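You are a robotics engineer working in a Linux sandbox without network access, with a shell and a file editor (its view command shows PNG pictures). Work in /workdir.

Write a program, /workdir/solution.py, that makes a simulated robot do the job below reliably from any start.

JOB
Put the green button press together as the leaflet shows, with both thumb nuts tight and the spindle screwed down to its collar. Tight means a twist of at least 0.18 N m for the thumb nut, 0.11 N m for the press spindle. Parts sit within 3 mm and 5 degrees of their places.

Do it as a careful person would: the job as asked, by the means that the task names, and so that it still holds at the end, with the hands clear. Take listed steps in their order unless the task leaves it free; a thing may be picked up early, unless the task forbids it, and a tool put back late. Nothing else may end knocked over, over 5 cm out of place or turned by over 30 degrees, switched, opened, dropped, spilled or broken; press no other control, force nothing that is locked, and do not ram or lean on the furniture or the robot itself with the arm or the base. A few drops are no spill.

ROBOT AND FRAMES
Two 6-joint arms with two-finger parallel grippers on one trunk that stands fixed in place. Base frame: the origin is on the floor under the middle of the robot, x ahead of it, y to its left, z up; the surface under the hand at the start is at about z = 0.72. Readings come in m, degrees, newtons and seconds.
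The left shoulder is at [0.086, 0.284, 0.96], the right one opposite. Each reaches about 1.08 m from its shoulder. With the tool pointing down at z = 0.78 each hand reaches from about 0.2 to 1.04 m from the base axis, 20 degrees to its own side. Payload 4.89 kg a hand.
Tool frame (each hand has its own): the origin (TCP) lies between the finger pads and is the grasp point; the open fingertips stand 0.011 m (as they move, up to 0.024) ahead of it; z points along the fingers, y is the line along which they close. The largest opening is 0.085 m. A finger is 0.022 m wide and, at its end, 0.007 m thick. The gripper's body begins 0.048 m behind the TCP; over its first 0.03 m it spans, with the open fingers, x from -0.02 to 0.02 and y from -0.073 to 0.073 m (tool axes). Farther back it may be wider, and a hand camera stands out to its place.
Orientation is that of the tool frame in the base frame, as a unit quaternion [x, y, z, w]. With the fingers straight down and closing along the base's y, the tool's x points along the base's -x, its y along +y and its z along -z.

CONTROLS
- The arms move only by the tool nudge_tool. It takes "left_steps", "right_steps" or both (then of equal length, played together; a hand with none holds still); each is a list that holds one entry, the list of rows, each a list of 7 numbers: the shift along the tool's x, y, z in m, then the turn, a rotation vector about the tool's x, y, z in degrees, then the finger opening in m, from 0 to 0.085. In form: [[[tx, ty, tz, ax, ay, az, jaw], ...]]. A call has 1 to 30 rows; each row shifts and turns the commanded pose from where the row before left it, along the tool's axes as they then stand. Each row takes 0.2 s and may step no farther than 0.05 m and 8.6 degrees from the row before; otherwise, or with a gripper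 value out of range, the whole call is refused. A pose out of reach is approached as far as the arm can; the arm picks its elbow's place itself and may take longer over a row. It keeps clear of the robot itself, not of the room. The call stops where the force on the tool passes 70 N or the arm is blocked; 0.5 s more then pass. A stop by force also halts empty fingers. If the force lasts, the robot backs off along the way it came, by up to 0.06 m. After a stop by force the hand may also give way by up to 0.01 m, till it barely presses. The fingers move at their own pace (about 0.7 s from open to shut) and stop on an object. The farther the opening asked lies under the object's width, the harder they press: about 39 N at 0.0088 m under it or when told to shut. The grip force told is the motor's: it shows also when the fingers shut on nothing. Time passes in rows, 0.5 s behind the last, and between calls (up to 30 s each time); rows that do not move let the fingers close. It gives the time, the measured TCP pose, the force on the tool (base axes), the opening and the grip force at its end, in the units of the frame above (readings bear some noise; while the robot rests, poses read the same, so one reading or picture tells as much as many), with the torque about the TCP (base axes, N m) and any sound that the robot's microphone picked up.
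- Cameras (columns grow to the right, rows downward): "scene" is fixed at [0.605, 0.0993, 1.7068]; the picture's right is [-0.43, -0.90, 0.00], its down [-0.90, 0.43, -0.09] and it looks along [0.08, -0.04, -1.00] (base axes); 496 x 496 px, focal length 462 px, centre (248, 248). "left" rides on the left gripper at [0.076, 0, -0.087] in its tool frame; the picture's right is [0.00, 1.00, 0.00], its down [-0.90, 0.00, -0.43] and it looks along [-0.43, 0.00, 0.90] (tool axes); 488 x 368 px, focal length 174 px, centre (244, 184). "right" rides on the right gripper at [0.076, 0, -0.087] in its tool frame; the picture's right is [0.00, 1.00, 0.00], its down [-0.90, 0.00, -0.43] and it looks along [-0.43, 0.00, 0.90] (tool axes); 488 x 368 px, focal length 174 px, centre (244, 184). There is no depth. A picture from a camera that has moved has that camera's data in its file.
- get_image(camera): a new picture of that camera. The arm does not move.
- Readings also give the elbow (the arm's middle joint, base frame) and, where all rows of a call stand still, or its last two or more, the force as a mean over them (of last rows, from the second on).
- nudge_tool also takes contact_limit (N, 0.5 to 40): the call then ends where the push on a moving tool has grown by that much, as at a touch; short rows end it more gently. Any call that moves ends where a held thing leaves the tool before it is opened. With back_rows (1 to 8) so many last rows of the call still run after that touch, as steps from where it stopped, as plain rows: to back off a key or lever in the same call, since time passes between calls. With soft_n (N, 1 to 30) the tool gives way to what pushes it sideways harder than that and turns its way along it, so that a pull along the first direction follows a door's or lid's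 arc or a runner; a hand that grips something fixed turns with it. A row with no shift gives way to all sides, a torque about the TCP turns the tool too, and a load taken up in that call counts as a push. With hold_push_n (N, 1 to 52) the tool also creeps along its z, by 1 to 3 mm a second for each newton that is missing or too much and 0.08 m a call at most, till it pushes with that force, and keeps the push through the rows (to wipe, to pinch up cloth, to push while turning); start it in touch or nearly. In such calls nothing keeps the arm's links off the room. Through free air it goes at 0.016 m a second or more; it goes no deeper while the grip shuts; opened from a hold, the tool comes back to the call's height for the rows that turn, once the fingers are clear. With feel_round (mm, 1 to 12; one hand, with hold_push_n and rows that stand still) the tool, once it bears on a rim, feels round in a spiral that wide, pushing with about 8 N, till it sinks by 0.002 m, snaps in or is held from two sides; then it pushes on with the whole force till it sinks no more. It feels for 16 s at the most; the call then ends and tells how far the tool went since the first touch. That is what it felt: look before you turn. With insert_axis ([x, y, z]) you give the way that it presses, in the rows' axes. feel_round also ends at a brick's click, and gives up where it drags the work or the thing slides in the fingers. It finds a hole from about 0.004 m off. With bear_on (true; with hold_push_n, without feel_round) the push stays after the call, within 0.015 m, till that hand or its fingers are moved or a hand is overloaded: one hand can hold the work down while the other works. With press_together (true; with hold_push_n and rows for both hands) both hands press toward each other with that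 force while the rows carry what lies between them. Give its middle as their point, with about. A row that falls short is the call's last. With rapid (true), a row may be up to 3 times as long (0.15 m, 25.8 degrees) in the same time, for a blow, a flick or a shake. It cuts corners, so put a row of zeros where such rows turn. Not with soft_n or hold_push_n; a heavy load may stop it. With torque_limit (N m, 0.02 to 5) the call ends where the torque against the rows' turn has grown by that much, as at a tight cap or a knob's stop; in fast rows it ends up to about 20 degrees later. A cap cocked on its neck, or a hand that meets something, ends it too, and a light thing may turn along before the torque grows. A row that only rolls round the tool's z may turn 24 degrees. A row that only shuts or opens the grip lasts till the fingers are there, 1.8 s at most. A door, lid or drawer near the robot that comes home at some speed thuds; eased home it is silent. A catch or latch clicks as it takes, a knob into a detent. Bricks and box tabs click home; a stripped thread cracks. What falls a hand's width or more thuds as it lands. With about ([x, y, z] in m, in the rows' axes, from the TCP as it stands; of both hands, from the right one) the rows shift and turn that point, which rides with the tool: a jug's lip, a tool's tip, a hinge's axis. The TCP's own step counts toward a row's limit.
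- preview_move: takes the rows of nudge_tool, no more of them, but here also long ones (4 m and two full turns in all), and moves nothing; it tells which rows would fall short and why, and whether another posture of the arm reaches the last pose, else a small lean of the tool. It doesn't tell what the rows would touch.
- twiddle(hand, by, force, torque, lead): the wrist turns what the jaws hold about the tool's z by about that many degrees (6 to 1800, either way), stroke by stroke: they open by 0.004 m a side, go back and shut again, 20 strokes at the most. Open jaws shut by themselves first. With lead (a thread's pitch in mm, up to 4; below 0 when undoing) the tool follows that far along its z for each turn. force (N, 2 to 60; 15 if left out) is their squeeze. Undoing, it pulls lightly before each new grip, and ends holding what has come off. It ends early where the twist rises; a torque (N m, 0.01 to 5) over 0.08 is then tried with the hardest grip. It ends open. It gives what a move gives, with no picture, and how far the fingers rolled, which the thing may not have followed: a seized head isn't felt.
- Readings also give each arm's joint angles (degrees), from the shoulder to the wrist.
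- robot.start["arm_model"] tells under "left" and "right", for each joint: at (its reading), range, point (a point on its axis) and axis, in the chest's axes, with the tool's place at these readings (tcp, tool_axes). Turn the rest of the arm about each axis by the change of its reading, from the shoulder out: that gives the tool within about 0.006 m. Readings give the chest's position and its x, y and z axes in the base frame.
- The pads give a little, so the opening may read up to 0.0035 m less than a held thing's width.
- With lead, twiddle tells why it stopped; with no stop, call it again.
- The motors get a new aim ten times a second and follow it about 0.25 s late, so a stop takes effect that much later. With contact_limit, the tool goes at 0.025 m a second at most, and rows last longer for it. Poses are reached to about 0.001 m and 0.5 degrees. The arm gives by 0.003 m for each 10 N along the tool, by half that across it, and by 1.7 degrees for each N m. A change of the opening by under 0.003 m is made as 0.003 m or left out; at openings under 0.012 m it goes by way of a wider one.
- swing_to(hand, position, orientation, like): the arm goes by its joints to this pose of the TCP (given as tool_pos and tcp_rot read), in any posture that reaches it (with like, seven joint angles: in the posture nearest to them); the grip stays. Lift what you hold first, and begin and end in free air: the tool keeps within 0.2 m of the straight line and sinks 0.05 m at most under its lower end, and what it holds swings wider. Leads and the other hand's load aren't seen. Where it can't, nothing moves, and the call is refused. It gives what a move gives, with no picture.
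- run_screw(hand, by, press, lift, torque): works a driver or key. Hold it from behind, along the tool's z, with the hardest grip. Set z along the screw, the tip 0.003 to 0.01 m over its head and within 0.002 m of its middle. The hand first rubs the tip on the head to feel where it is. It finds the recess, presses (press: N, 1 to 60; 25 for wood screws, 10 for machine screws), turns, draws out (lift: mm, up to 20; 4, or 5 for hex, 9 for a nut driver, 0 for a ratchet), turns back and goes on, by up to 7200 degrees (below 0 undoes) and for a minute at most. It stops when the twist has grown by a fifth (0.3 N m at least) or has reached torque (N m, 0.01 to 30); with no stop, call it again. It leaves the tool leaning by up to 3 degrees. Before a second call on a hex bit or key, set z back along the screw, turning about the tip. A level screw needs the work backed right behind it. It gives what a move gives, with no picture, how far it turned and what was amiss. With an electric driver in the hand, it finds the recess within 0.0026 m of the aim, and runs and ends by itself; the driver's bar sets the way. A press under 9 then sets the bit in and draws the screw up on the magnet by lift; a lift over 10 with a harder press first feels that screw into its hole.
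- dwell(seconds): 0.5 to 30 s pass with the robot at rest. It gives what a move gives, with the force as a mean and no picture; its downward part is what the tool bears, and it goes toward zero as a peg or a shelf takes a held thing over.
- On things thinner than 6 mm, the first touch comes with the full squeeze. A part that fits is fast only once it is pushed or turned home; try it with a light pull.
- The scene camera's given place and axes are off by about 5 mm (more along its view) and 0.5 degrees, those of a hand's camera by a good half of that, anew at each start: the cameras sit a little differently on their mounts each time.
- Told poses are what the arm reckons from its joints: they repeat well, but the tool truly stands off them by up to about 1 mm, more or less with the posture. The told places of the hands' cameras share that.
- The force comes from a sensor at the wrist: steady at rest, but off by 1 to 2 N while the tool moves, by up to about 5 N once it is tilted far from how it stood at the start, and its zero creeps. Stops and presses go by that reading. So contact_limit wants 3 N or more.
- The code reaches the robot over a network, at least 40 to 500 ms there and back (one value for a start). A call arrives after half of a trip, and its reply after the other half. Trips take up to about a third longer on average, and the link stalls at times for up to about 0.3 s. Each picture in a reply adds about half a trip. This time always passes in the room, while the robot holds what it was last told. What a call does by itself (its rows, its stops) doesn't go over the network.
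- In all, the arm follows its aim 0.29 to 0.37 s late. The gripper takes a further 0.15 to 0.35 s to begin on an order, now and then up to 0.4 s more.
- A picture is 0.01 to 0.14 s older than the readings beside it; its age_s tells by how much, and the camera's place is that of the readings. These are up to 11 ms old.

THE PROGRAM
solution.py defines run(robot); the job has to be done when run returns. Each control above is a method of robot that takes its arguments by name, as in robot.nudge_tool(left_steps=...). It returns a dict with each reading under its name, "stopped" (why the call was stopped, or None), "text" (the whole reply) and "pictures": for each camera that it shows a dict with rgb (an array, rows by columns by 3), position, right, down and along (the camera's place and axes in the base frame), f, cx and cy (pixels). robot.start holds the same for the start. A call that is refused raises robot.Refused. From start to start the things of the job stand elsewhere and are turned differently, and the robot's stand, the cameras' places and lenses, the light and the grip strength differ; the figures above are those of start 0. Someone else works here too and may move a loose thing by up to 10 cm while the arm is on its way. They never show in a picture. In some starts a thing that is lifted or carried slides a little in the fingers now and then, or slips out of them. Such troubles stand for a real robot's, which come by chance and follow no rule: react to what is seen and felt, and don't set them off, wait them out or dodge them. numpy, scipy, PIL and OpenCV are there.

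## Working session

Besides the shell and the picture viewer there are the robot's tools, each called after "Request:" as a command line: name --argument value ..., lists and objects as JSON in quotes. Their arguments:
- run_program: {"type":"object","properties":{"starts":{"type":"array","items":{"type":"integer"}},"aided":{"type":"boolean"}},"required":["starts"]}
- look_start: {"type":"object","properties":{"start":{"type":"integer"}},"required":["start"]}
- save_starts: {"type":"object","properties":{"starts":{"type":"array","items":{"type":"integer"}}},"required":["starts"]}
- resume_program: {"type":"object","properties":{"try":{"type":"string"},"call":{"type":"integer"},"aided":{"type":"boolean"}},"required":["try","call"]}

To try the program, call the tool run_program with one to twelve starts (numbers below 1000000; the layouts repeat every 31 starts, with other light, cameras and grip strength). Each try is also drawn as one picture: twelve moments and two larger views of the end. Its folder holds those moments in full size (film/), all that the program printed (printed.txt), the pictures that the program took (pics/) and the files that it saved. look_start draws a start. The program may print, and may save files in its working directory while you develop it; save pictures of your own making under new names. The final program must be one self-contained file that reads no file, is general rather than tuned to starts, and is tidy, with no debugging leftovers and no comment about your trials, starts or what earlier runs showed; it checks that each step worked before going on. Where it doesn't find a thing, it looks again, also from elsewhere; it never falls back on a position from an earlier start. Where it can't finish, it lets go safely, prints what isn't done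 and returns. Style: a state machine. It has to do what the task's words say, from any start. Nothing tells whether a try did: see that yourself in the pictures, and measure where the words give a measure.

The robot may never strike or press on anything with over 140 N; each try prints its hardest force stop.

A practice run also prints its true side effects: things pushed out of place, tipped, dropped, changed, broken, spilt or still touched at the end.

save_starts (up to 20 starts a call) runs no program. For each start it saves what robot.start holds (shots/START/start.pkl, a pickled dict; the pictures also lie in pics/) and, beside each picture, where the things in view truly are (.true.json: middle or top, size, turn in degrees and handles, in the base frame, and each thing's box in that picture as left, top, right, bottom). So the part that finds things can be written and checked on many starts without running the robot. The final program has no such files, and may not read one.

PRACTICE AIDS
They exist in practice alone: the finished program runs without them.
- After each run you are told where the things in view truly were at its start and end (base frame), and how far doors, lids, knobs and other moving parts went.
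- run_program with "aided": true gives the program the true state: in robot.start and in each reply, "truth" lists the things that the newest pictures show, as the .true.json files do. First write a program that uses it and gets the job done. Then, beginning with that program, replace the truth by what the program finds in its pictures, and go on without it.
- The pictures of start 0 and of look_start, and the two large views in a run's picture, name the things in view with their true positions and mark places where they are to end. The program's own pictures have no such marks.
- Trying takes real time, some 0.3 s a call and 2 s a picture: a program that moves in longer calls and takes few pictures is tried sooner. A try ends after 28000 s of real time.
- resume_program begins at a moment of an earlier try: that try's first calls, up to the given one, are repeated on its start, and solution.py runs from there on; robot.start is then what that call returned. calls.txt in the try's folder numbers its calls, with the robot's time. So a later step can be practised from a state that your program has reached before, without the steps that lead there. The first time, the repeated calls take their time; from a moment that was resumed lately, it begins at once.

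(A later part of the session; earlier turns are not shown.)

```bash
cd /workdir/dev; cat p0_head.py p1_shapes.py
```

```text
"""Puts the button press together: a state machine over two arms and their hand cameras."""
import copy
import functools
import itertools
import math
from collections import namedtuple

import cv2
import numpy as np
from scipy.linalg import eigvalsh
from scipy.spatial import cKDTree
from scipy.spatial.transform import Rotation

TABLE = 0.72
OPEN = 0.085
X, Y, Z = np.eye(3)


# ---------------------------------------------------------------- poses

def turn(axis, degrees):
    return cv2.Rodrigues(math.radians(degrees) * np.asarray(axis, float))[0]


def heading(vector):
    return math.degrees(math.atan2(vector[1], vector[0]))


def wrap(degrees, period=360.0):
    return (degrees + period / 2) % period - period / 2


def gap(a, b):
    """Distance between two points as seen from above."""
    return math.hypot(a[0] - b[0], a[1] - b[1])


class Pose:
    def __init__(self, p=(0, 0, 0), R=None):
        self.p = np.array(p, float)
        self.R = np.eye(3) if R is None else np.array(R, float)

    def __matmul__(self, other):
        return Pose(self.p + self.R @ other.p, self.R @ other.R)

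    def __call__(self, points):
        return np.asarray(points, float) @ self.R.T + self.p

    def inverse(self):
        return Pose(-self.p @ self.R, self.R.T)

    def shifted(self, by):
        return Pose(self.p + by, self.R)

    def at_height(self, z):
        return Pose((self.p[0], self.p[1], z), self.R)

    def turned(self, R, about):
        return Pose(about + R @ (self.p - about), R @ self.R)

    def tilt(self, axis=Z):
        """The angle between its z and the axis."""
        return math.degrees(math.acos(max(-1.0, min(1.0, self.R[:, 2] @ axis))))

    def angle_to(self, other):
        return math.degrees(Rotation.from_matrix(self.R.T @ other.R).magnitude())


def tool_axes(yaw, lean=0.0):
    """Fingers down. At yaw 0 the camera is on the robot's side, and a lean points the fingers ahead."""
    return turn(Z, yaw) @ turn(Y, -lean) @ np.diag([-1.0, 1.0, -1.0])


def upright(tool, most):
    """The tool's pose, righted till it leans by no more than most."""
    back = Rotation.align_vectors([-Z], [tool.R[:, 2]])[0].as_rotvec()
    return Pose(tool.p, Rotation.from_rotvec(back * (1 - most / max(most, tool.tilt(-Z)))).as_matrix() @ tool.R)


# ---------------------------------------------------------------- shapes (mm, z up from the underside)

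class Prism:
    """A convex outline (counterclockwise) drawn up from z0 to z1; a cylinder if it has a radius."""

    def __init__(self, outline, z0, z1, trust=1.0, radius=None):
        self.outline = np.array(outline, float) / 1000
        self.z0, self.z1, self.trust = z0 / 1000, z1 / 1000, trust
        self.radius = radius and radius / 1000
        self.middle = self.outline.mean(0)
        sides = np.roll(self.outline, -1, 0) - self.outline
        out = np.c_[sides[:, 1], -sides[:, 0], np.zeros(len(sides))]
        out /= np.linalg.norm(out, axis=1, keepdims=True)
        self.normals = np.vstack([out, Z, -Z])
        self.offsets = np.r_[(out[:, :2] * self.outline).sum(1), self.z1, -self.z0]
        self.corners = np.vstack([np.c_[self.outline, np.full(len(sides), z)] for z in (self.z0, self.z1)])

    def depth_outside(self, points):
        return (points @ self.normals.T - self.offsets).max(-1)

    def hides(self, points, eye, grown):
        start = points @ self.normals.T - self.offsets - grown
        rate = (eye - points) @ self.normals.T
        cross = -start / np.where(np.abs(rate) < 1e-9, 1e-9, rate)
        enter = np.where(rate < 0, cross, 0).max(1)
        leave = np.where(rate >= 0, cross, 1).min(1)
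        return enter < leave

    def rim(self, z):
        """Points along the outline at a height, with their tangents."""
        if self.radius:
            count = int(np.clip(self.radius * 2400, 14, 44))
            a = np.arange(count) * 2 * np.pi / count
            flat = self.middle + self.radius * np.c_[np.cos(a), np.sin(a)]
            along = np.c_[-np.sin(a), np.cos(a)]
        else:
            flat, along = [], []
            for a, b in zip(self.outline, np.roll(self.outline, -1, 0)):
                length = np.linalg.norm(b - a)
                count = max(1, round(length / 0.005))
                flat += [a + (b - a) * (k + 1) / (count + 1) for k in range(count)]
                along += [(b - a) / length] * count
        return np.c_[flat, np.full(len(flat), z)], np.c_[along, np.zeros(len(flat))]

    def skin(self):
        """Points all over the surface."""
        heights = np.linspace(self.z0, self.z1, min(25, 2 + int((self.z1 - self.z0) / 0.008)))
        low, high = self.outline.min(0), self.outline.max(0)
        xs, ys = (np.linspace(a, b, min(25, 2 + int((b - a) / 0.007))) for a, b in zip(low, high))
        ends = np.array(list(itertools.product(xs, ys, (self.z0, self.z1))))
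        return np.vstack([self.rim(z)[0] for z in heights] + [ends[self.depth_outside(ends) < 1e-6]])

    def flanks(self, eye):
        """Points along the two sides that stand out as seen from the eye."""
        to_eye = eye[:2] - self.middle
        far = np.linalg.norm(to_eye)
        if self.radius and far > 1.3 * self.radius:
            a = math.atan2(to_eye[1], to_eye[0]) + np.array([1, -1]) * math.acos(self.radius / far)
            flat = self.middle + self.radius * np.c_[np.cos(a), np.sin(a)]
        elif self.radius:
            flat = np.zeros((0, 2))
        else:
            facing = self.normals[:-2] @ eye > self.offsets[:-2]
            flat = self.outline[facing != np.roll(facing, 1)]
        heights = np.linspace(self.z0, self.z1, max(1, round((self.z1 - self.z0) / 0.004)) + 2)[1:-1]
        return np.array([(*f, z) for f in flat for z in heights]).reshape(-1, 3)


def polygon(radius, sides, x=0.0):
    a = np.arange(sides) * 2 * np.pi / sides
    return np.c_[x + radius * np.cos(a), radius * np.sin(a)]


def rod(diameter, z0, z1, x=0.0, trust=1.0):
    return Prism(polygon(diameter / 2, 16, x), z0, z1, trust, diameter / 2)


def box(x0, x1, y0, y1, z0, z1):
    return Prism([(x0, y0), (x1, y0), (x1, y1), (x0, y1)], z0, z1)


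def slab(length, width, z1):
    return box(-length / 2, length / 2, -width / 2, width / 2, 0, z1)


class Shape:
    """Solid prisms, and bores whose rims show as further edges.

    sure is the share of its edges that pictures must bear out, inner the trust in edges inside its outline,
    and rests are the ways it can lie on the table, the usual one first.
    """

    def __init__(self, name, solids, bores=(), sure=0.45, inner=1.0, rests=(Pose(),)):
        self.name, self.solids, self.sure, self.inner, self.rests = name, solids, sure, inner, list(rests)
        self.height = max(s.z1 for s in solids)
        self.round = all(s.radius for s in solids)
        self.skin = np.vstack([s.skin() for s in solids])
        rims = [(*s.rim(z), share * s.trust, 0)
                for s in solids for z, share in ((s.z1, 1.0), (s.z0, 0.4))]
        rims += [(*b.rim(z), b.trust, facing) for b in bores for z, facing in ((b.z1, 1), (b.z0, -1))]
        self.points = np.vstack([r[0] for r in rims])
        self.tangents = np.vstack([r[1] for r in rims])
        self.trust = np.concatenate([np.full(len(r[0]), r[2]) for r in rims])
        self.facing = np.concatenate([np.full(len(r[0]), r[3]) for r in rims])

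    def hides(self, points, eye, grown=-0.0003):
        return np.any([s.hides(points, eye, grown) for s in self.solids], axis=0)

    def resting(self, tilt):
        """The pose in which it lies on the table over the origin, with its axis tilted."""
        R = turn(Y, -tilt)
        return Pose((-R[0, 2] * self.height / 2, 0, -(self.skin @ R[2]).min()), R)

    def yaws(self, rest):
        """The turns about the vertical that make it look different."""
        upright = abs(rest.R[2, 2]) > 0.999
        if self.round:
            return [0] if upright else range(0, 360, 10)
        return range(-60, 61, 3) if self is LEAFLET else range(0, 180 if upright else 360, 3)

    def edges(self, eye):
        """The edges that show from the eye (own frame): points, tangents and how far to trust them."""
        flanks = [(s.flanks(eye), 0.6 * s.trust) for s in self.solids]
        front = self.facing * (eye[2] - self.points[:, 2]) >= 0
        points = np.vstack([self.points[front]] + [f for f, _ in flanks])
        tangents = np.vstack([self.tangents[front]] + [np.tile(Z, (len(f), 1)) for f, _ in flanks])
        trust = np.concatenate([self.trust[front]] + [np.full(len(f), t) for f, t in flanks])
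        if self.inner < 1:
            trust = trust * np.where(self.hides(points, 2 * points - eye), self.inner, 1)
        shown = ~self.hides(points, eye)
        return points[shown], tangents[shown], trust[shown]


Grip = namedtuple("Grip", "cost pose width")


class Part(Shape):
    """A shape that is handled. A hold is a width and two heights between which the jaws may take it there.

    The first hold is the usual one, the others are for a part that is hard to get at.
    """

    def __init__(self, name, solids, bores, holds, tilts=(0,), reversible=False, **looks):
        super().__init__(name, solids, bores, **looks)
        self.holds, self.reversible = np.array(holds) / 1000, reversible
        self.width = self.holds[0, 0]
        self.rests = [self.resting(tilt) for tilt in tilts]
        self.flip = Pose(self.height * Z, turn(Y, 180))

    @functools.lru_cache(maxsize=None)
    def spins(self, fine):
        """The turns that leave it as it is."""
        spins = [Pose(R=turn(Z, a)) for a in range(0, 360, 180 if not self.round else 5 if fine else 15)]
        return spins + [self.flip @ spin for spin in spins if self.reversible]

    @staticmethod
    def grip(width, low, lean, along=0.0):
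        """The tool's pose in the part's frame, with the pads' lowest corner at the height low."""
        side, R = math.copysign(1, lean), tool_axes(0, lean)
        ahead = 0.019 * abs(lean) / 90 - PAD
        if abs(lean) > 40:
            ahead = min(ahead, width / 2 - 0.003 + 2 * PAD * R[0, 0])
        return Pose((along + side * ahead, 0, low) - R @ (side * PAD, 0, fingertip(width)), R)

    @functools.lru_cache(maxsize=None)
    def grips(self, fine):
        """The ways to hold it: from the top, from the bottom, or end to end."""
        leans = range(-88, 89, 4) if fine else [0] + [s * a for a in LEANS for s in (1, -1)]
        grips = []
        for (rank, (width, low, high)), lean in itertools.product(enumerate(self.holds[:None if fine else 1]), leans):
            for along in [0] if self.round else (0, 0.02, -0.02, 0.045, -0.045):
                cost = rank + abs(lean) / (200 if self.round else 40) + 40 * abs(along)
                grips.append(Grip(cost, self.grip(width, low, lean, along), width))
                if len(self.rests) > 1 and not self.reversible:
                    pose = self.flip @ self.grip(width, self.height - high + 0.002, lean, along)
                    grips.append(Grip(cost + 1, pose, width))
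        if self.round and self.height < 0.06:
            tool = (0.006 - fingertip(self.height)) * X + self.height / 2 * Z
            grips += [Grip(1, Pose(tool, np.c_[side * Y, side * Z, X]), self.height) for side in (1, -1)]
        return [g for g in grips if gripper(round(g.width, 3) + 0.004).distance(g.pose, self.skin) > 0]


LEANS = (8, 16, 24, 32, 40, 45, 50, 60, 72, 84)
POSTS, PAD = (-60, 60), 0.011
BASE = Shape("press base",
             [slab(176, 90, 22)] + [rod(12, 22, 112, x, 0.5) for x in POSTS]
             + [rod(7.5, 112, 135.5, x, 0.5) for x in POSTS], [rod(26, 10, 22)])
BLOCK = Shape("spindle block", [slab(60, 60, 40)], [rod(13, 0, 40)])
LEAFLET = Shape("leaflet", [Prism([(0, 0), (193, 0), (193, 265)], 0, 420)], sure=0.35,
                rests=[Pose((0, 0.21, 0), turn(X, 90))])
LOWER_DIE = Part("lower die", [rod(24, 0, 10, trust=0.3), rod(34, 10, 24, trust=0.7), rod(24.5, 24, 33.5)], [],
                 [(34, 12, 24), (24.5, 25, 33.5)], (0, 90, 180), sure=0.38)
RING = Part("die ring", [rod(38, 0, 21.5)], [rod(25, 0, 21.5)], [(38, 4, 21), (38, 11, 21)], (0, 90),
            reversible=True)
SPRING = Part("die spring", [rod(23.5, 0, 52)], [rod(12.5, 0, 52)], [(24, 35, 52), (24, 15, 52)], (0, 90),
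              reversible=True, sure=0.4)
RAM = Part("ram plate", [slab(160, 36, 12)], [rod(20, 0, 12)] + [rod(12.5, 0, 12, x) for x in POSTS],
           [(36, 2.5, 12)], sure=0.55)
UPPER_DIE = Part("upper die", [rod(18, 0, 23.5), rod(29.5, 23.5, 33.5)], [], [(30, 22, 33), (18, 2, 22)],
                 (0, 76, 180), inner=0.4)
BRIDGE = Part("press bridge", [slab(160, 36, 16), rod(25.5, 16, 20)],
              [rod(13, 0, 20)] + [rod(8.5, 0, 16, x) for x in POSTS], [(36, 3, 16)], (0, 90, 180),
              sure=0.55)
NUT = Part("thumb nut", [rod(16, 0, 5.5), rod(29.5, 5.5, 15)], [rod(7, 0, 15)], [(30, 4, 15)], (0, 90, 180))
SPINDLE = Part("press spindle", [rod(7.5, 0, 22), rod(10, 22, 34), rod(21.5, 34, 39), rod(13, 39, 61),
                                 rod(43, 61, 75.5)], [], [(47, 58, 75), (21.5, 26, 50)], (72, 180),
               sure=0.3, inner=0.1)
SPINDLE.rests[0] = SPINDLE.rests[0].shifted(0.0005 * Z)


def fingertip(opening):
    """How far the fingertips stand ahead of the TCP: they swing on links as they close."""
    return math.sqrt(0.0572 ** 2 - (opening / 2 - 0.005) ** 2) - 0.0322


class Gripper:
    """The hand's body at an opening, in the tool frame; its prisms are drawn along the tool's x."""

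    def __init__(self, opening):
        half, tip = opening * 500, fingertip(opening) * 1000
        knuckle = 56 + 0.4 * half
        self.in_view = [box(-36, 36, -90, -48, -20, 20)]
        for side in (1, -1):
            for outline, depth in (
                    ([(half, tip), (half + 7.5, tip), (half + 8, tip - 38), (half, tip - 38)], 11),
                    ([(half + 7, tip - 12), (half + 28, tip - 41), (half + 7, tip - 50)], 8),
                    ([(half + 1, tip - 39), (half + 30, tip - 41), (knuckle, -70), (knuckle, -92), (10, -92)], 20)):
                self.in_view.append(Prism([(side * y, z) for y, z in outline][::-side], -depth, depth))
        solids = [(s, self.to_tool) for s in self.in_view + [box(-22, 22, -128, -90, -56, -38),
                                                             box(-16, 16, -130, -80, 38, 98)]]
        solids.append((Prism(polygon(42, 12), -300, -80), np.asarray))
        self.normals = np.vstack([framed(s.normals) for s, framed in solids])
        self.corners = np.vstack([framed(s.corners) for s, framed in solids])
        self.offsets = np.concatenate([s.offsets for s, _ in solids])
        self.firsts = np.cumsum([0] + [len(s.offsets) for s, _ in solids[:-1]])

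    @staticmethod
    def to_tool(points):
        return points[:, [2, 0, 1]]

    def distance(self, tool, points):
        """The least distance to the points, 0.03 at most."""
        local = tool.inverse()(points)
        local = local[(np.abs(local[:, :2]) < 0.13).all(1) & (local[:, 2] < 0.055)]
        return np.maximum.reduceat(local @ self.normals.T - self.offsets, self.firsts, axis=1).min(initial=0.03)

    def room(self, tool, points):
        """The least distance to the table and the points."""
        over_table = tool(self.corners)[:, 2].min() - TABLE
        return min(over_table, self.distance(tool, points)) if over_table > 0 else -math.inf


@functools.lru_cache(maxsize=None)
def gripper(opening):
    return Gripper(opening)
```

```bash
cd /workdir/dev; cat p2_vision.py
```

```text
# ---------------------------------------------------------------- seeing

class Thing:
    """A shape at a pose, with the share of its edges that the pictures bore out."""

    def __init__(self, shape, pose, match=0.0):
        self.shape, self.pose, self.match = shape, pose, match

    @property
    def middle(self):
        return self.pose(self.shape.height / 2 * Z)

    @property
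    def skin(self):
        return self.pose(self.shape.skin)

    @property
    def rest(self):
        """Which of the part's rests it is nearest to; 0 is the usual one."""
        tilt = min(self.pose.tilt(), 180 - self.pose.tilt()) if self.shape.reversible else self.pose.tilt()
        return int(np.argmin([abs(tilt - rest.tilt()) for rest in self.shape.rests]))

    def ledge(self):
        """Spots on its flat top, where a small part may have come to lie."""
        if self.shape.round or self.pose.tilt() > 15:
            return []
        plate = self.shape.solids[0]
        xs, ys = (np.linspace(-half, half, 1 + round(half / 0.016)) for half in plate.outline.max(0) - 0.015)
        return self.pose(list(itertools.product(xs, ys, [plate.z1])))

    def nudge(self, step):
        self.pose = self.pose.turned(Rotation.from_rotvec(step[3:]).as_matrix(), self.middle).shifted(step[:3])

    def overlaps(self, other, by=0.002):
        for a, b in ((self, other), (other, self)):
            local = a.pose.inverse()(b.skin)
            if any(s.depth_outside(local).min() < -by for s in a.shape.solids):
                return True
        return False

    def clear_of(self, others):
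        near = [t for t in others if t.shape is LEAFLET or gap(t.middle, self.middle) < 0.2]
        return not any(np.linalg.norm(t.middle - self.middle) < 0.012 or self.overlaps(t, 0.003) for t in near)


class Mount:
    """How a hand's camera truly sits, against the place that is told for it."""

    def __init__(self):
        self.error = np.zeros(6)
        self.pose = Pose()

    def correct(self, step):
        self.error = self.error + step
        self.pose = Pose(self.error[:3], Rotation.from_rotvec(self.error[3:]).as_matrix())


class View:
    """One picture from a hand's camera."""

    def __init__(self, picture, mount, tool, opening):
        self.told = Pose(picture["position"], np.c_[picture["right"], picture["down"], picture["along"]])
        self.mount, self.tool = mount, tool
        self.f = picture["f"]
        self.centre = np.array([picture["cx"], picture["cy"]]) - 0.5
        self.rgb = cv2.GaussianBlur(np.asarray(picture["rgb"], np.float32), (0, 0), 0.6)
        self.open = np.zeros(self.rgb.shape[:2], np.uint8)
        self.open[1:-1, 1:-1] = 1
        self.open = self.blanked([tool(Gripper.to_tool(s.corners)) for s in Gripper(opening).in_view])

    def blanked(self, solids):
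        """The mask of open pixels, less the outlines of these sets of corners."""
        mask = self.open.copy()
        for corners in solids:
            pixels, depth = self.project(corners)
            if depth.min() > 0.01:
                cv2.fillConvexPoly(mask, cv2.convexHull(np.int32(np.round(pixels))), 0)
        return cv2.erode(mask, np.ones((5, 5), np.uint8))

    def without(self, things):
        view = copy.copy(self)
        view.open = self.blanked([t.pose(s.corners) for t in things for s in t.shape.solids])
        return view

    def without_edges(self, things):
        view = copy.copy(self)
        view.open = self.open.copy()
        for thing in things:
            points, tangents, _ = thing.shape.edges(thing.pose.inverse()(self.camera.p))
            ends = [self.project(thing.pose(points + d * tangents))[0] for d in (-0.003, 0.003)]
            cv2.polylines(view.open, np.int32(np.round(np.stack(ends, 1))), False, 0, 3)
        return view

    def from_tool(self):
        """The same picture, with the tool's frame for the world."""
        view = copy.copy(self)
        view.told, view.tool = self.tool.inverse() @ self.told, Pose()
        return view

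    @property
    def camera(self):
        return self.told @ self.mount.pose

    def project(self, points):
        local = self.camera.inverse()(points)
        depth = np.maximum(local[:, 2], 0.01)
        return local[:, :2] * (self.f / depth[:, None]) + self.centre, depth

    def shows(self, pixels):
        column, row = np.round(pixels).astype(int).T
        rows, columns = self.open.shape
        return self.open[np.clip(row, 0, rows - 1), np.clip(column, 0, columns - 1)] > 0

    def sample(self, pixels):
        pixels = np.float32(pixels)
        return cv2.remap(self.rgb, pixels[..., 0], pixels[..., 1], cv2.INTER_CUBIC, borderMode=cv2.BORDER_REPLICATE)

    def unhidden(self, points, others):
        shown = self.shows(self.project(points)[0])
        for other in others:
            own = other.pose.inverse()
            shown &= ~other.shape.hides(own(points), own(self.camera.p), 0.001)
        return shown

    def find_edges(self, shape, pose, reach, others=()):
        """Looks across each edge of the shape, up to reach pixels away, for a step in colour."""
        camera = self.camera
        points, tangents, trust = shape.edges(pose.inverse()(camera.p))
        points, tangents = pose(points), tangents @ pose.R.T
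        pixels, depth = self.project(points)
        along = self.project(points + 0.001 * tangents)[0] - pixels
        stretch = np.linalg.norm(along, axis=1)
        keep = self.unhidden(points, others) & (stretch > 0.00025 * self.f / depth)
        if keep.sum() < 6:
            return None
        points, pixels, depth, trust = points[keep], pixels[keep], depth[keep], trust[keep]
        along = along[keep] / stretch[keep, None]
        across = np.c_[along[:, 1], -along[:, 0]]
        steps = np.arange(-reach - 1, reach + 1.01, 0.5)
        lines = pixels[:, None] + steps[:, None] * across[:, None]
        left, middle, right = (self.sample(lines + k * along[:, None]) for k in (-1, 0, 1))
        colour = (left + middle + right) / 3
        slope = np.linalg.norm(colour[:, 2:] - colour[:, :-2], axis=2)
        before, at, after = slope[:, :-2], slope[:, 1:-1], slope[:, 2:]
        sideways = np.linalg.norm(right - left, axis=2)[:, 2:-2] / 2
        contrast = (at - 1.5 * sideways) / (colour[:, 2:-2].mean(2) + 30)
        strength = np.where((at >= before) & (at > after), np.clip(contrast, 0, None), 0)
        strength = strength ** 2 / (strength ** 2 + 0.07 ** 2)
        best = (strength * np.exp(-0.5 * (steps[2:-2] / reach) ** 2)).argmax(1)
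        pick = np.arange(len(best)), best
        bend = np.minimum(before[pick] - 2 * at[pick] + after[pick], -1e-6)
        offset = steps[2:-2][best] + np.clip(0.25 * (before[pick] - after[pick]) / bend, -0.25, 0.25)
        outward = -((pixels - self.centre) * across).sum(1)
        rate = (np.c_[self.f * across, outward] / depth[:, None]) @ camera.R.T
        return Edges(points, rate, offset, strength[pick], trust)

    def rectified(self, z, corner, size, cell):
        """The picture laid on the level plane at z: edge directions (angle doubled) and where it has any."""
        camera = self.camera
        plane = np.c_[cell * X, cell * Y, np.r_[corner, z] - camera.p]
        lens = np.array([[self.f, 0, self.centre[0]], [0, self.f, self.centre[1]], [0, 0, 1]])
        warp = lens @ camera.R.T @ plane
        flat = np.log(cv2.warpPerspective(self.rgb, warp, size, flags=cv2.INTER_LINEAR | cv2.WARP_INVERSE_MAP) + 30)
        valid = cv2.warpPerspective(self.open, warp, size, flags=cv2.INTER_NEAREST | cv2.WARP_INVERSE_MAP)
        columns, rows = np.ogrid[:size[0], :size[1]]
        near = np.hypot(corner[0] + cell * columns - camera.p[0], corner[1] + cell * rows - camera.p[1]).T
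        valid = cv2.erode(valid, np.ones((3, 3), np.uint8)) * (near < 1.6 * (camera.p[2] - z))
        gx, gy = (cv2.Sobel(flat, cv2.CV_32F, *order, scale=1 / 8) for order in ((1, 0), (0, 1)))
        xx, yy, xy = ((a * b) @ np.ones(3, np.float32) for a, b in ((gx, gx), (gy, gy), (gx, gy)))
        weight = valid / (xx + yy + 0.08 ** 2)
        return np.stack([(xx - yy) * weight, 2 * xy * weight, valid]).astype(np.float32)


class Edges:
    """Edge points of a shape, the pixels they move per metre across the edge, and what was found there."""

    def __init__(self, points, rate, offset, strength, trust):
        self.points, self.rate, self.offset, self.strength, self.trust = points, rate, offset, strength, trust

    def rates(self, about):
        return np.c_[self.rate, np.cross(self.points - about, self.rate)]

    def borne_out(self):
        return self.trust * self.strength * np.exp(-0.5 * (self.offset / 0.8) ** 2)


def solve(rates, offset, weight, prior, pull, spread):
    """Robust least squares; prior holds how far each unknown may stray, pull how far it has."""
    step = np.zeros(rates.shape[1])
    for width in (spread, spread / 2, spread / 3):
        w = weight / (1 + ((offset - rates @ step) / max(width, 0.4)) ** 2)
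        step = np.linalg.solve(rates.T @ (rates * w[:, None]) + np.diag(prior ** -2.0),
                               rates.T @ (w * offset) - pull * prior ** -2.0)
    return step


ON_TABLE = np.array([5e-3, 5e-3, 1e-6, 1e-6, 1e-6, 0.1])
PROPPED = np.array([5e-3, 5e-3, 5e-3, 0.2, 0.2, 0.2])


def fit(shape, pose, views, others=(), freedom=ON_TABLE, reaches=(3, 2, 1.5, 1.5)):
    """Moves the shape, about its middle, till its edges lie on those in the pictures."""
    thing, strayed = Thing(shape, pose), np.zeros(6)
    for reach in reaches:
        found = [e for e in (v.find_edges(shape, thing.pose, reach, others) for v in views) if e]
        if not found:
            return Thing(shape, pose)
        thing.match = sum(e.borne_out().sum() for e in found) / (sum(e.trust.sum() for e in found) + 5)
        step = solve(np.vstack([e.rates(thing.middle) for e in found]), np.concatenate([e.offset for e in found]),
                     np.concatenate([e.strength * e.trust for e in found]), freedom, strayed, reach)
        thing.nudge(step)
        strayed += step
    return thing


def fit_propped(shape, pose, views, others):
    return fit(shape, pose, views, others, PROPPED, (6, 5, 4, 3, 3, 2, 1.5, 1.5))


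def weakest_match(thing, views, others):
    """The match in its worst direction: low where a straight edge, or one of the others', was taken for it."""
    borne, whole = np.zeros((2, 2)), 2.5 * np.eye(2)
    for edges in filter(None, (v.without_edges(others).find_edges(thing.shape, thing.pose, 1.5, others)
                               for v in views)):
        across = edges.rate[:, :2] / (np.linalg.norm(edges.rate[:, :2], axis=1, keepdims=True) + 1e-9)
        borne, whole = borne + across.T * edges.borne_out() @ across, whole + across.T * edges.trust @ across
    return eigvalsh(borne, whole)[0]


def calibrate(things, views, reaches=(5, 4, 3, 2, 2, 1.5, 1.5)):
    """Fits the things and the cameras' mounts together."""
    mounts = list({id(v.mount): v.mount for v in views}.values())
    prior = np.concatenate([ON_TABLE] * len(things) + [np.repeat([0.003, 0.005], 3)] * len(mounts))
    for reach in reaches:
        rates, offset, weight = [], [], []
        for (k, thing), view in itertools.product(enumerate(things), views):
            edges = view.find_edges(thing.shape, thing.pose, reach, [t for t in things if t is not thing])
            if edges:
                camera, m = view.camera, len(things) + mounts.index(view.mount)
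                row = np.zeros((len(edges.offset), len(prior)))
                row[:, 6 * k:6 * k + 6] = edges.rates(thing.middle)
                row[:, 6 * m:6 * m + 6] = -edges.rates(camera.p) @ np.kron(np.eye(2), camera.R)
                rates.append(row)
                offset.append(edges.offset)
                weight.append(edges.strength * edges.trust)
        pull = np.concatenate([np.zeros(6 * len(things))] + [m.error for m in mounts])
        steps = solve(np.vstack(rates), np.concatenate(offset), np.concatenate(weight), prior, pull, reach)
        steps = steps.reshape(-1, 6)
        for thing, step in zip(things, steps):
            thing.nudge(step)
        for mount, step in zip(mounts, steps[len(things):]):
            mount.correct(step)


class EdgeMap:
    """The edges of several views, laid together on level planes, to search a patch of the table for shapes."""
    BORDER = 52

    def __init__(self, views, middle, radius, cell=0.002, blur=0.5):
        self.views, self.cell, self.blur, self.levels = views, cell, blur, {}
        self.cells = 2 * round(radius / cell) + 1
        self.corner = np.asarray(middle[:2]) - radius - self.BORDER * cell

    def level(self, height):
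        key = round(height / self.cell)
        if key not in self.levels:
            size = (self.cells + 2 * self.BORDER,) * 2
            total = sum(v.rectified(TABLE + key * self.cell, self.corner, size, self.cell) for v in self.views)
            self.levels[key] = [cv2.GaussianBlur(t / (total[2] + 0.5), (0, 0), self.blur) for t in total[:2]]
        return self.levels[key]

    def likely(self, shape, rest, count):
        """The best few poses for a shape that rests on the table as given."""
        points, tangents, trust = shape.edges(rest.inverse()(10 * Z))
        points, tangents = rest(points), tangents @ rest.R.T
        keep = np.flatnonzero((np.abs(tangents[:, 2]) < 0.85) & (trust > 0.5) & (points[:, 2] < 0.07))
        keep = keep[::1 + len(keep) // 90]
        best = np.full((self.cells, self.cells), -np.inf, np.float32)
        best_yaw = np.zeros_like(best)
        for yaw in shape.yaws(rest):
            R = turn(Z, yaw)
            score = np.zeros_like(best)
            for point, tangent in zip(points[keep] @ R.T, tangents[keep] @ R.T):
                i, j = np.round(point[:2] / self.cell).astype(int) + self.BORDER
                double = 2 * math.atan2(tangent[1], tangent[0])
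                for field, share in zip(self.level(point[2]), (-math.cos(double), -math.sin(double))):
                    cv2.scaleAdd(field[j:j + self.cells, i:i + self.cells], share, score, score)
            best_yaw[score > best] = yaw
            best = np.maximum(best, score)
        return [Pose(self.place(j, i), turn(Z, float(best_yaw[j, i]))) @ rest for j, i in peaks(best, count, 6)]

    def place(self, row, column):
        return np.r_[self.corner + (np.array([column, row]) + self.BORDER) * self.cell, TABLE]

    def lumps(self, count):
        """Spots with edges that run all ways, as those of a small thing do."""
        size, inner = (self.cells + 2 * self.BORDER,) * 2, slice(self.BORDER, -self.BORDER)
        total, seen = 0, 0.7
        for view in self.views:
            a, b, valid = view.rectified(TABLE + 0.016, self.corner, size, self.cell)[:, inner, inner]
            a, b, strength, valid = (cv2.GaussianBlur(f, (0, 0), 0.012 / self.cell)
                                     for f in (a, b, np.hypot(a, b), valid))
            total, seen = total + np.sqrt(np.abs(strength - np.hypot(a, b)) * valid), seen + valid
        return [self.place(j, i) for j, i in peaks(total / seen, count, 12)]


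def peaks(score, count, apart):
    for _ in range(count):
        row, column = np.unravel_index(score.argmax(), score.shape)
        cv2.circle(score, (int(column), int(row)), apart, -1e9, -1)
        yield row, column


def probe(part, rest, views, spot, cell=0.002, play=8, half=24):
    """For each turn of a part that rests as given, its likeliest pose near a spot, by how each view would show it."""
    z, reach = spot[2] + rest(part.height / 2 * Z)[2], play + half
    corner, size = spot[:2] - reach * cell, (2 * reach + 1,) * 2
    flats = [(v.camera.p, cv2.GaussianBlur(np.dstack(v.rectified(z, corner, size, cell)[:2]), (0, 0), 0.6))
             for v in views]
    for yaw in part.yaws(rest)[::2]:
        pose, score = Pose(spot, turn(Z, yaw)) @ rest, 0
        for eye, flat in flats:
            points, tangents, trust = part.edges(pose.inverse()(eye))
            a, b = ((eye + (p - eye) * (z - eye[2]) / (p[:, 2:] - eye[2]) - spot) @ (1, 1j, 0) / cell
                    for p in (pose(points), pose(points + cell * tangents)))
            across = -trust * (b - a) ** 2 / np.maximum(abs(b - a), 0.5)
            stencil = np.zeros((2 * half + 1, 2 * half + 1, 2), np.float32)
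            cells = np.clip(np.round([a.imag, a.real]), -half, half).astype(int) + half
            np.add.at(stencil, tuple(cells), np.c_[across.real, across.imag])
            score = score + cv2.matchTemplate(flat, stencil, cv2.TM_CCORR)
        column, row = cv2.minMaxLoc(score)[3]
        yield pose.shifted(np.array([column - play, row - play, 0]) * cell)


def showing(views, point, others):
    """The views that show the point, the nearest first."""
    views = [v for v in views if v.unhidden(np.array([point]), others)[0]]
    return sorted(views, key=lambda v: np.linalg.norm(v.camera.p - point))


def poses_at(part, spot, views, known):
    """Fits of a part near a spot, in all the ways it can lie there."""
    views = showing(views, spot + 0.015 * Z, known)[:4]
    return [fit(part, pose, views, known) for rest in part.rests if len(views) > 1
            for pose in probe(part, rest, views, spot)]


def unevenness(thing, views):
    """How far the shading of a round part's top strays from a plain slope, in the two views with least glare."""
    x, y = np.mgrid[-10:11, -10:11] / 1000
    inside = np.hypot(x, y) < 0.0095
    points = thing.pose(np.c_[x.ravel(), y.ravel(), np.full(x.size, thing.shape.height)])
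    slope = np.c_[x[inside], y[inside], np.ones(inside.sum())]
    shades = [np.log(v.sample(v.project(points)[0].reshape(*x.shape, 2)).mean(2) + 10) for v in views]
    rests = []
    for shade in sorted(shades, key=lambda s: s[inside].mean())[:2]:
        total, weight = (cv2.GaussianBlur(f * inside, (0, 0), 1.0)[inside] for f in (shade, 1.0))
        rests.append(np.std(total / weight - slope @ np.linalg.lstsq(slope, total / weight, rcond=None)[0]))
    return np.mean(rests)


def search(shapes, views, known, middle, radius, **grid):
    """Finds as many of the shapes as it can, in their usual rest and apart from the known things."""
    found, missing = [], list(shapes)
    while missing:
        edges = EdgeMap([v.without(known + found) for v in views], middle, radius, **grid)
        rivals = [fit(shape, pose, views, known + found)
                  for shape in dict.fromkeys(missing) for pose in edges.likely(shape, shape.rests[0], 6)]
        before = len(found)
        for thing in sorted(rivals, key=lambda t: -t.match):
            if thing.shape in missing and thing.match > thing.shape.sure and thing.clear_of(known + found):
                found.append(thing)
                missing.remove(thing.shape)
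        if len(found) == before:
            break
    return found


def credible(rivals, views, known):
    """The best few of these fits that the pictures bear out all round, the likeliest first."""
    leads = []
    for thing in sorted(rivals, key=lambda t: -t.match)[:60]:
        if len(leads) < 4 and thing.match > 0.55 * thing.shape.sure and thing.clear_of(known + leads):
            near = showing(views, thing.middle, known)[:4]
            match = weakest_match(thing, near, known) if len(near) > 1 else 0
            if match > 0.42 * thing.shape.sure:
                leads.append(Thing(thing.shape, thing.pose, match))
    return sorted(leads, key=lambda t: -t.match)


def strays(part, views, known, middle, radius):
    """Where a part may have got to round the middle: on the table, or else on or against other things."""
    edges = EdgeMap([v.without([t for t in known if part.round or t.shape is LEAFLET]) for v in views], middle, radius)
    rivals = [fit(part, pose, views, known) for rest in part.rests for pose in edges.likely(part, rest, 4)]
    if part.round:
        rivals += [t for spot in edges.lumps(round(32 * radius)) for t in poses_at(part, spot, views, known)]
    leads = credible(rivals, views, known)
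    if leads and leads[0].match > 1.2 * part.sure:
        return leads
    if part.round:
        spots = [spot for thing in known for spot in thing.ledge() if gap(spot, middle) < radius]
        rivals += [t for spot in spots for t in poses_at(part, spot, views, known)]
    else:
        rivals += [fit_propped(part, pose, views, known)
                   for tilt in (6, 12, 20) for pose in edges.likely(part, part.resting(tilt), 4)]
    return credible(rivals, views, known)
```

```bash
cd /workdir/dev; cat p3_motion.py p4_plan.py
```

```text
# ---------------------------------------------------------------- moving

class Trouble(Exception):
    """A step did not work out; the job looks again and takes it up anew."""


class Hand:
    """One arm with its gripper and camera. Goals are poses of the TCP in the base frame."""
    LINKS, SIDESTEP, WRIST, TOOL = 0.817, 0.127, 0.1, 0.242

    def __init__(self, robot, readings, side):
        self.robot, self.readings, self.side = robot, readings, side
        self.sign = 1 if side == "left" else -1
        self.shoulder = np.add(readings["chest position"], readings["arm_model"][side]["point"][0])
        self.mount = Mount()
        self.aim, self.jaw = self.pose, OPEN
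        self.load, self.span = None, 0.0
        self.rest = Pose((0.42, self.sign * 0.45, TABLE + 0.3), tool_axes(0))

    def reading(self, name):
        return self.readings[f"{self.side}_{name}"]

    @property
    def pose(self):
        return Pose(self.reading("tool_pos"), Rotation.from_quat(self.reading("tcp_rot")).as_matrix())

    def call(self, control, **arguments):
        reply = getattr(self.robot, control)(**arguments)
        self.readings.update(reply)
        return reply

    def bearing(self, pose):
        """The heading of the arm's plane."""
        to_wrist = pose.p - self.TOOL * pose.R[:, 2] - self.shoulder
        return heading(to_wrist) + self.sign * math.degrees(math.asin(self.SIDESTEP / max(gap(to_wrist, (0, 0)), 0.2)))

    def posture(self, pose):
        """How much farther the arm could stretch at the pose, and how far its wrist is rolled."""
        bearing = math.radians(self.bearing(pose))
        ahead = np.array([math.cos(bearing), math.sin(bearing), 0])
        fingers = pose.R[:, 2]
        link = (fingers @ ahead) * Z - fingers[2] * ahead
        if np.linalg.norm(link) < 0.4 or fingers @ ahead < -0.7:
            return -1.0, 180.0
        link /= np.linalg.norm(link)
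        wrist = pose.p - self.TOOL * fingers - self.WRIST * link
        if wrist[2] < TABLE + 0.11:
            return -1.0, 180.0
        arm = wrist - self.shoulder
        roll = math.degrees(math.acos(np.clip(-link @ pose.R[:, 0], -1, 1)))
        return self.LINKS - math.hypot(arm @ ahead, arm[2]), roll

    def between(self, start, goal, step, swing=7.5):
        """Poses on the straight way to the goal; the wrist rolls the way round that its range allows."""
        ends = []
        for pose in (start, goal):
            tilt = Rotation.align_vectors([pose.R[:, 2]], [-Z])[0]
            bearing = self.bearing(pose)
            yaw = bearing + wrap(heading(-tilt.inv().apply(pose.R[:, 0])) - bearing)
            ends.append(np.r_[pose.p, tilt.as_rotvec(degrees=True), yaw])
        change = ends[1] - ends[0]
        angle = np.linalg.norm(change[3:6]) + abs(change[6])
        count = max(1, math.ceil(max(np.linalg.norm(change[:3]) / step, angle / swing)))
        return [Pose(v[:3], Rotation.from_rotvec(v[3:6], degrees=True).as_matrix() @ tool_axes(v[6]))
                for v in np.linspace(*ends, count + 1)[1:]]

    def play(self, poses, **options):
        """Runs through the poses, one row each; returns why it was stopped, or None."""
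        for first in range(0, len(poses), 30):
            rows, aim = [], self.aim
            for pose in poses[first:first + 30]:
                row = aim.inverse() @ pose
                shift, swing = row.p.round(4), Rotation.from_matrix(row.R).as_rotvec(degrees=True).round(2)
                rows.append([*map(float, shift), *map(float, swing), self.jaw])
                aim = aim @ Pose(shift, Rotation.from_rotvec(swing, degrees=True).as_matrix())
            stopped = self.call("nudge_tool", **{f"{self.side}_steps": [rows]}, **options)["stopped"]
            if not (stopped or "hold_push_n" in options) and np.linalg.norm(self.pose.p - aim.p) > 0.012:
                stopped = "the arm fell short"
            if stopped and "row's line" in stopped:
                self.aim = aim.at_height(self.pose.p[2])
            else:
                self.aim = self.pose if stopped or "hold_push_n" in options else aim
            if self.load and not self.holds():
                part, self.load = self.load.shape, None
                raise Trouble(f"the {part.name} slipped out of the fingers")
            if stopped:
                return stopped
        return None

    def way(self, *goals, step=0.045):
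        poses = [self.aim]
        for goal in goals:
            poses += self.between(poses[-1], goal, step)
        return poses[1:]

    def move(self, *goals):
        """Goes through free air."""
        stopped = self.play(self.way(*goals) + [goals[-1]] * 2)
        if stopped:
            raise Trouble(f"the {self.side} arm was stopped: {stopped}")

    def lower(self, z, force):
        """Goes slowly straight down to a height, or till it touches; tells how far above it the tool stands."""
        self.play(self.way(self.aim.at_height(z), step=0.01), contact_limit=force)
        return self.pose.p[2] - z

    def settle_at(self, goal, within=0.0006):
        """Goes to the goal and trims off what the arm's reading says is left."""
        self.move(goal)
        for _ in range(2):
            pose = self.pose
            square = pose.angle_to(goal) < 0.55
            if square and gap(pose.p, goal.p) < within and abs(pose.p[2] - goal.p[2]) < 0.001:
                break
            self.aim = Pose(pose.p, self.aim.R if square else pose.R)
            self.move(goal)

    def set_jaw(self, opening):
        self.jaw = float(np.clip(opening, 0, OPEN))
        self.play([self.aim])

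    def holds(self):
        return -0.007 < self.reading("width") - self.span < 0.004

    def close_on(self, part, width):
        self.span = width
        self.set_jaw(0)
        if not self.holds():
            raise Trouble(f"the jaws missed the {part.name}")

    def look(self):
        picture = self.call("get_image", camera=self.side)["pictures"][self.side]
        return View(picture, self.mount, self.pose, self.reading("width"))


# ---------------------------------------------------------------- planning

Place = namedtuple("Place", "pose rise drop")
Reach = namedtuple("Reach", "cost tool part opening rise")
Transfer = namedtuple("Transfer", "cost hand grip pick put")
Stroke = namedtuple("Stroke", "cost hand grip yaw sweep")


class Planner:
    """Chooses hands and grips that reach, and that keep clear of the given things.

    A Place is a pose for a part, the upright way (rise) that leads to it, and how far it may drop there.
    A Reach is the tool's pose for a part's pose; a Stroke is a clockwise sweep that starts at yaw.
    """
    LIFT, PLAY, MARGIN, GRAZING = 0.06, 0.013, 0.001, -0.002

    def __init__(self, hands, things, fine=False, margin=MARGIN):
        self.hands, self.things, self.fine, self.margin = hands, things, fine, margin
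        self.points = np.vstack([t.skin for t in things] + [np.zeros((1, 3))])
        self.walls = [t for t in things if t.shape is LEAFLET]
        self.ceiling = 0.02 + max([TABLE + BASE.height]
                                  + [t.skin[:, 2].max() for t in things if t.shape is not LEAFLET])

    def strain(self, hand, reach):
        """What it costs the arm to work there; endless where it can't."""
        tilt = reach.tool.tilt(-Z)
        if tilt > 80 or any(gap(reach.tool.p, h.rest.p) < 0.3 for h in self.hands if h is not hand):
            return math.inf
        slack, roll = hand.posture(reach.tool.shifted(reach.rise * Z))
        slack = min(slack, hand.posture(reach.tool)[0])
        if slack < (0.003 if self.fine else 0.006) or roll > 163:
            return math.inf
        return tilt / 60 + (tilt / 60) ** 2 + 20 * max(0, 0.025 - slack) - 0.5 * slack + 0.2 + 0.4 * (roll / 180) ** 2

    def crowding(self, reach, near):
        """What it costs to come close to other things on the way down; endless within the margin."""
        body = gripper(round(reach.opening, 3))
        room = math.inf
        for share in (0, 0.3, 0.65, 1):
            room = min(room, body.room(reach.tool.shifted(share * reach.rise * Z), near))
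            if room < self.margin:
                return math.inf
        return 120 * max(0, 0.007 - room)

    def near(self, point):
        return self.points[np.linalg.norm(self.points[:, :2] - point[:2], axis=1) < 0.33]

    def best(self, hand, reaches, bound=math.inf):
        best, near = None, self.near(reaches[0].part.p)
        for reach in sorted((r._replace(cost=r.cost + self.strain(hand, r)) for r in reaches), key=lambda r: r.cost):
            if reach.cost >= bound:
                break
            cost = reach.cost + self.crowding(reach, near)
            if cost < bound:
                best, bound = reach._replace(cost=cost), cost
        return best

    def pick(self, hand, grip, thing):
        """A plate may be taken askew, if it has room to swing square as the jaws close."""
        part, reaches = thing.shape, []
        skews = [0] if part.round else [0, 15, -15, 30, -30]
        for spin, skew in itertools.product(part.spins(self.fine), skews):
            pose = thing.pose @ spin
            pose = pose.turned(turn(pose.R @ Z, skew), (pose @ grip.pose).p)
            slant = math.radians(abs(skew))
            opening = grip.width / math.cos(slant) + 2 * PAD * math.tan(slant) + self.PLAY
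            reaches.append(Reach(abs(skew) / 15, pose @ grip.pose, pose, opening, self.LIFT))
        best = self.best(hand, reaches)
        if best and best.opening > grip.width + self.PLAY + 1e-6:
            if any(Thing(part, best.part).overlaps(t, -0.003) for t in self.things):
                return self.best(hand, reaches[::len(skews)])
        return best

    def picks(self, thing):
        """All ways to take the thing up, the best first."""
        picks = []
        for grip, hand in itertools.product(thing.shape.grips(self.fine), self.hands):
            pick = self.pick(hand, grip, thing)
            if pick:
                picks.append(Transfer(grip.cost + pick.cost, hand, grip, pick, None))
        return sorted(picks, key=lambda p: p.cost)

    def put(self, hand, grip, part, place, bound=math.inf):
        reaches = []
        for spin, drop in itertools.product(part.spins(self.fine), np.linspace(0, place.drop, 4 if place.drop else 1)):
            pose = (place.pose @ spin).shifted(drop * Z)
            reaches.append(Reach(20 * drop, pose @ grip.pose, pose, grip.width + self.PLAY, place.rise - drop))
        return self.best(hand, reaches, bound)

    def transfer(self, picks, part, place):
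        """The best of the picks for bringing the part to the place."""
        best, bound = None, math.inf
        for pick in picks:
            put = pick.cost < bound and self.put(pick.hand, pick.grip, part, place, bound - pick.cost)
            if put:
                bound = pick.cost + put.cost
                best = pick._replace(cost=bound, put=put)
        return best

    def stroke(self, thing):
        """The best way to turn a nut or knob: the hand leans only where it could not reach otherwise."""
        part, strokes = thing.shape, []
        near = self.near(thing.pose.p)
        for lean in (0, 8, 16, 24, 32, 40):
            for hand, grip in itertools.product(self.hands, [part.grip(*part.holds[0, :2], a) for a in (lean, -lean)]):
                costs = []
                for yaw in range(0, -360, -15):
                    pose = Pose(thing.pose.p, turn(Z, yaw))
                    reach = Reach(0, pose @ grip, pose, part.width + self.PLAY, 0.02)
                    cost = self.strain(hand, reach)
                    costs.append(cost + self.crowding(reach, near) if cost < math.inf else cost)
                strokes += [Stroke(max((costs * 2)[k:k + 1 + sweep // 15]) + 120 / sweep, hand, grip, -15 * k, sweep)
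                            for k in range(24) for sweep in (60, 120, 180)]
        best = min(strokes, key=lambda s: s.cost)
        return best if best.cost < math.inf else None

    def free_places(self, part, rest, bench):
        """Roomy places on the table before the press, for the part in that rest."""
        taken = cKDTree(self.points[:, :2])
        spots = list(itertools.product(np.arange(-0.25, -0.12, 0.02), np.arange(-0.14, 0.15, 0.02), [0]))
        for yaw in (180, 135, 225, 90, 270)[:len(part.yaws(rest))]:
            poses = [bench @ Pose(spot, turn(Z, yaw)) @ rest for spot in spots]
            rooms = [min(0.1, taken.query(pose(part.skin[::7])[:, :2])[0].min()) - 0.05 * gap(spot, (-0.19, 0))
                     for pose, spot in zip(poses, spots)]
            if max(rooms) > 0.005:
                yield Place(poses[np.argmax(rooms)], self.LIFT, 0)

    def down_to(self, hand, tool):
        """The pose as near to this one as the open hand can come from above, with room to spare."""
        pose = self.aloft(hand, tool)
        while pose.p[2] > tool.p[2] + 0.005:
            lower = pose.shifted(-0.01 * Z)
            if gripper(OPEN).room(lower, self.near(lower.p)) < 0.02 or hand.posture(lower)[0] < 0.005:
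                break
            pose = lower
        return pose

    def aloft(self, hand, tool):
        """The pose raised over all that stands on the table, and drawn back into reach and off the leaflets."""
        body = np.vstack([gripper(0.03).corners, gripper(OPEN).corners] + ([hand.load.skin] if hand.load else []))
        tool = tool.shifted(max(0, self.ceiling - tool(body)[:, 2].min()) * Z)
        back = -turn(Z, heading(tool.p - hand.shoulder))[:, 0]
        for pose in (tool.shifted(back * d) for d in np.arange(0, 0.3, 0.004)):
            if hand.posture(pose)[0] > 0.005 and all(
                    w.shape.solids[0].depth_outside(w.pose.inverse()(pose(body))).min() > 0.02 for w in self.walls):
                return pose
        return tool

    def route(self, hand, goal):
        """Waypoints from where the hand is, up and across to above the goal."""
        start = self.aloft(hand, hand.aim)
        return [start] + [self.aloft(hand, p) for p in hand.between(start, self.aloft(hand, goal), 0.04, 7)]
```

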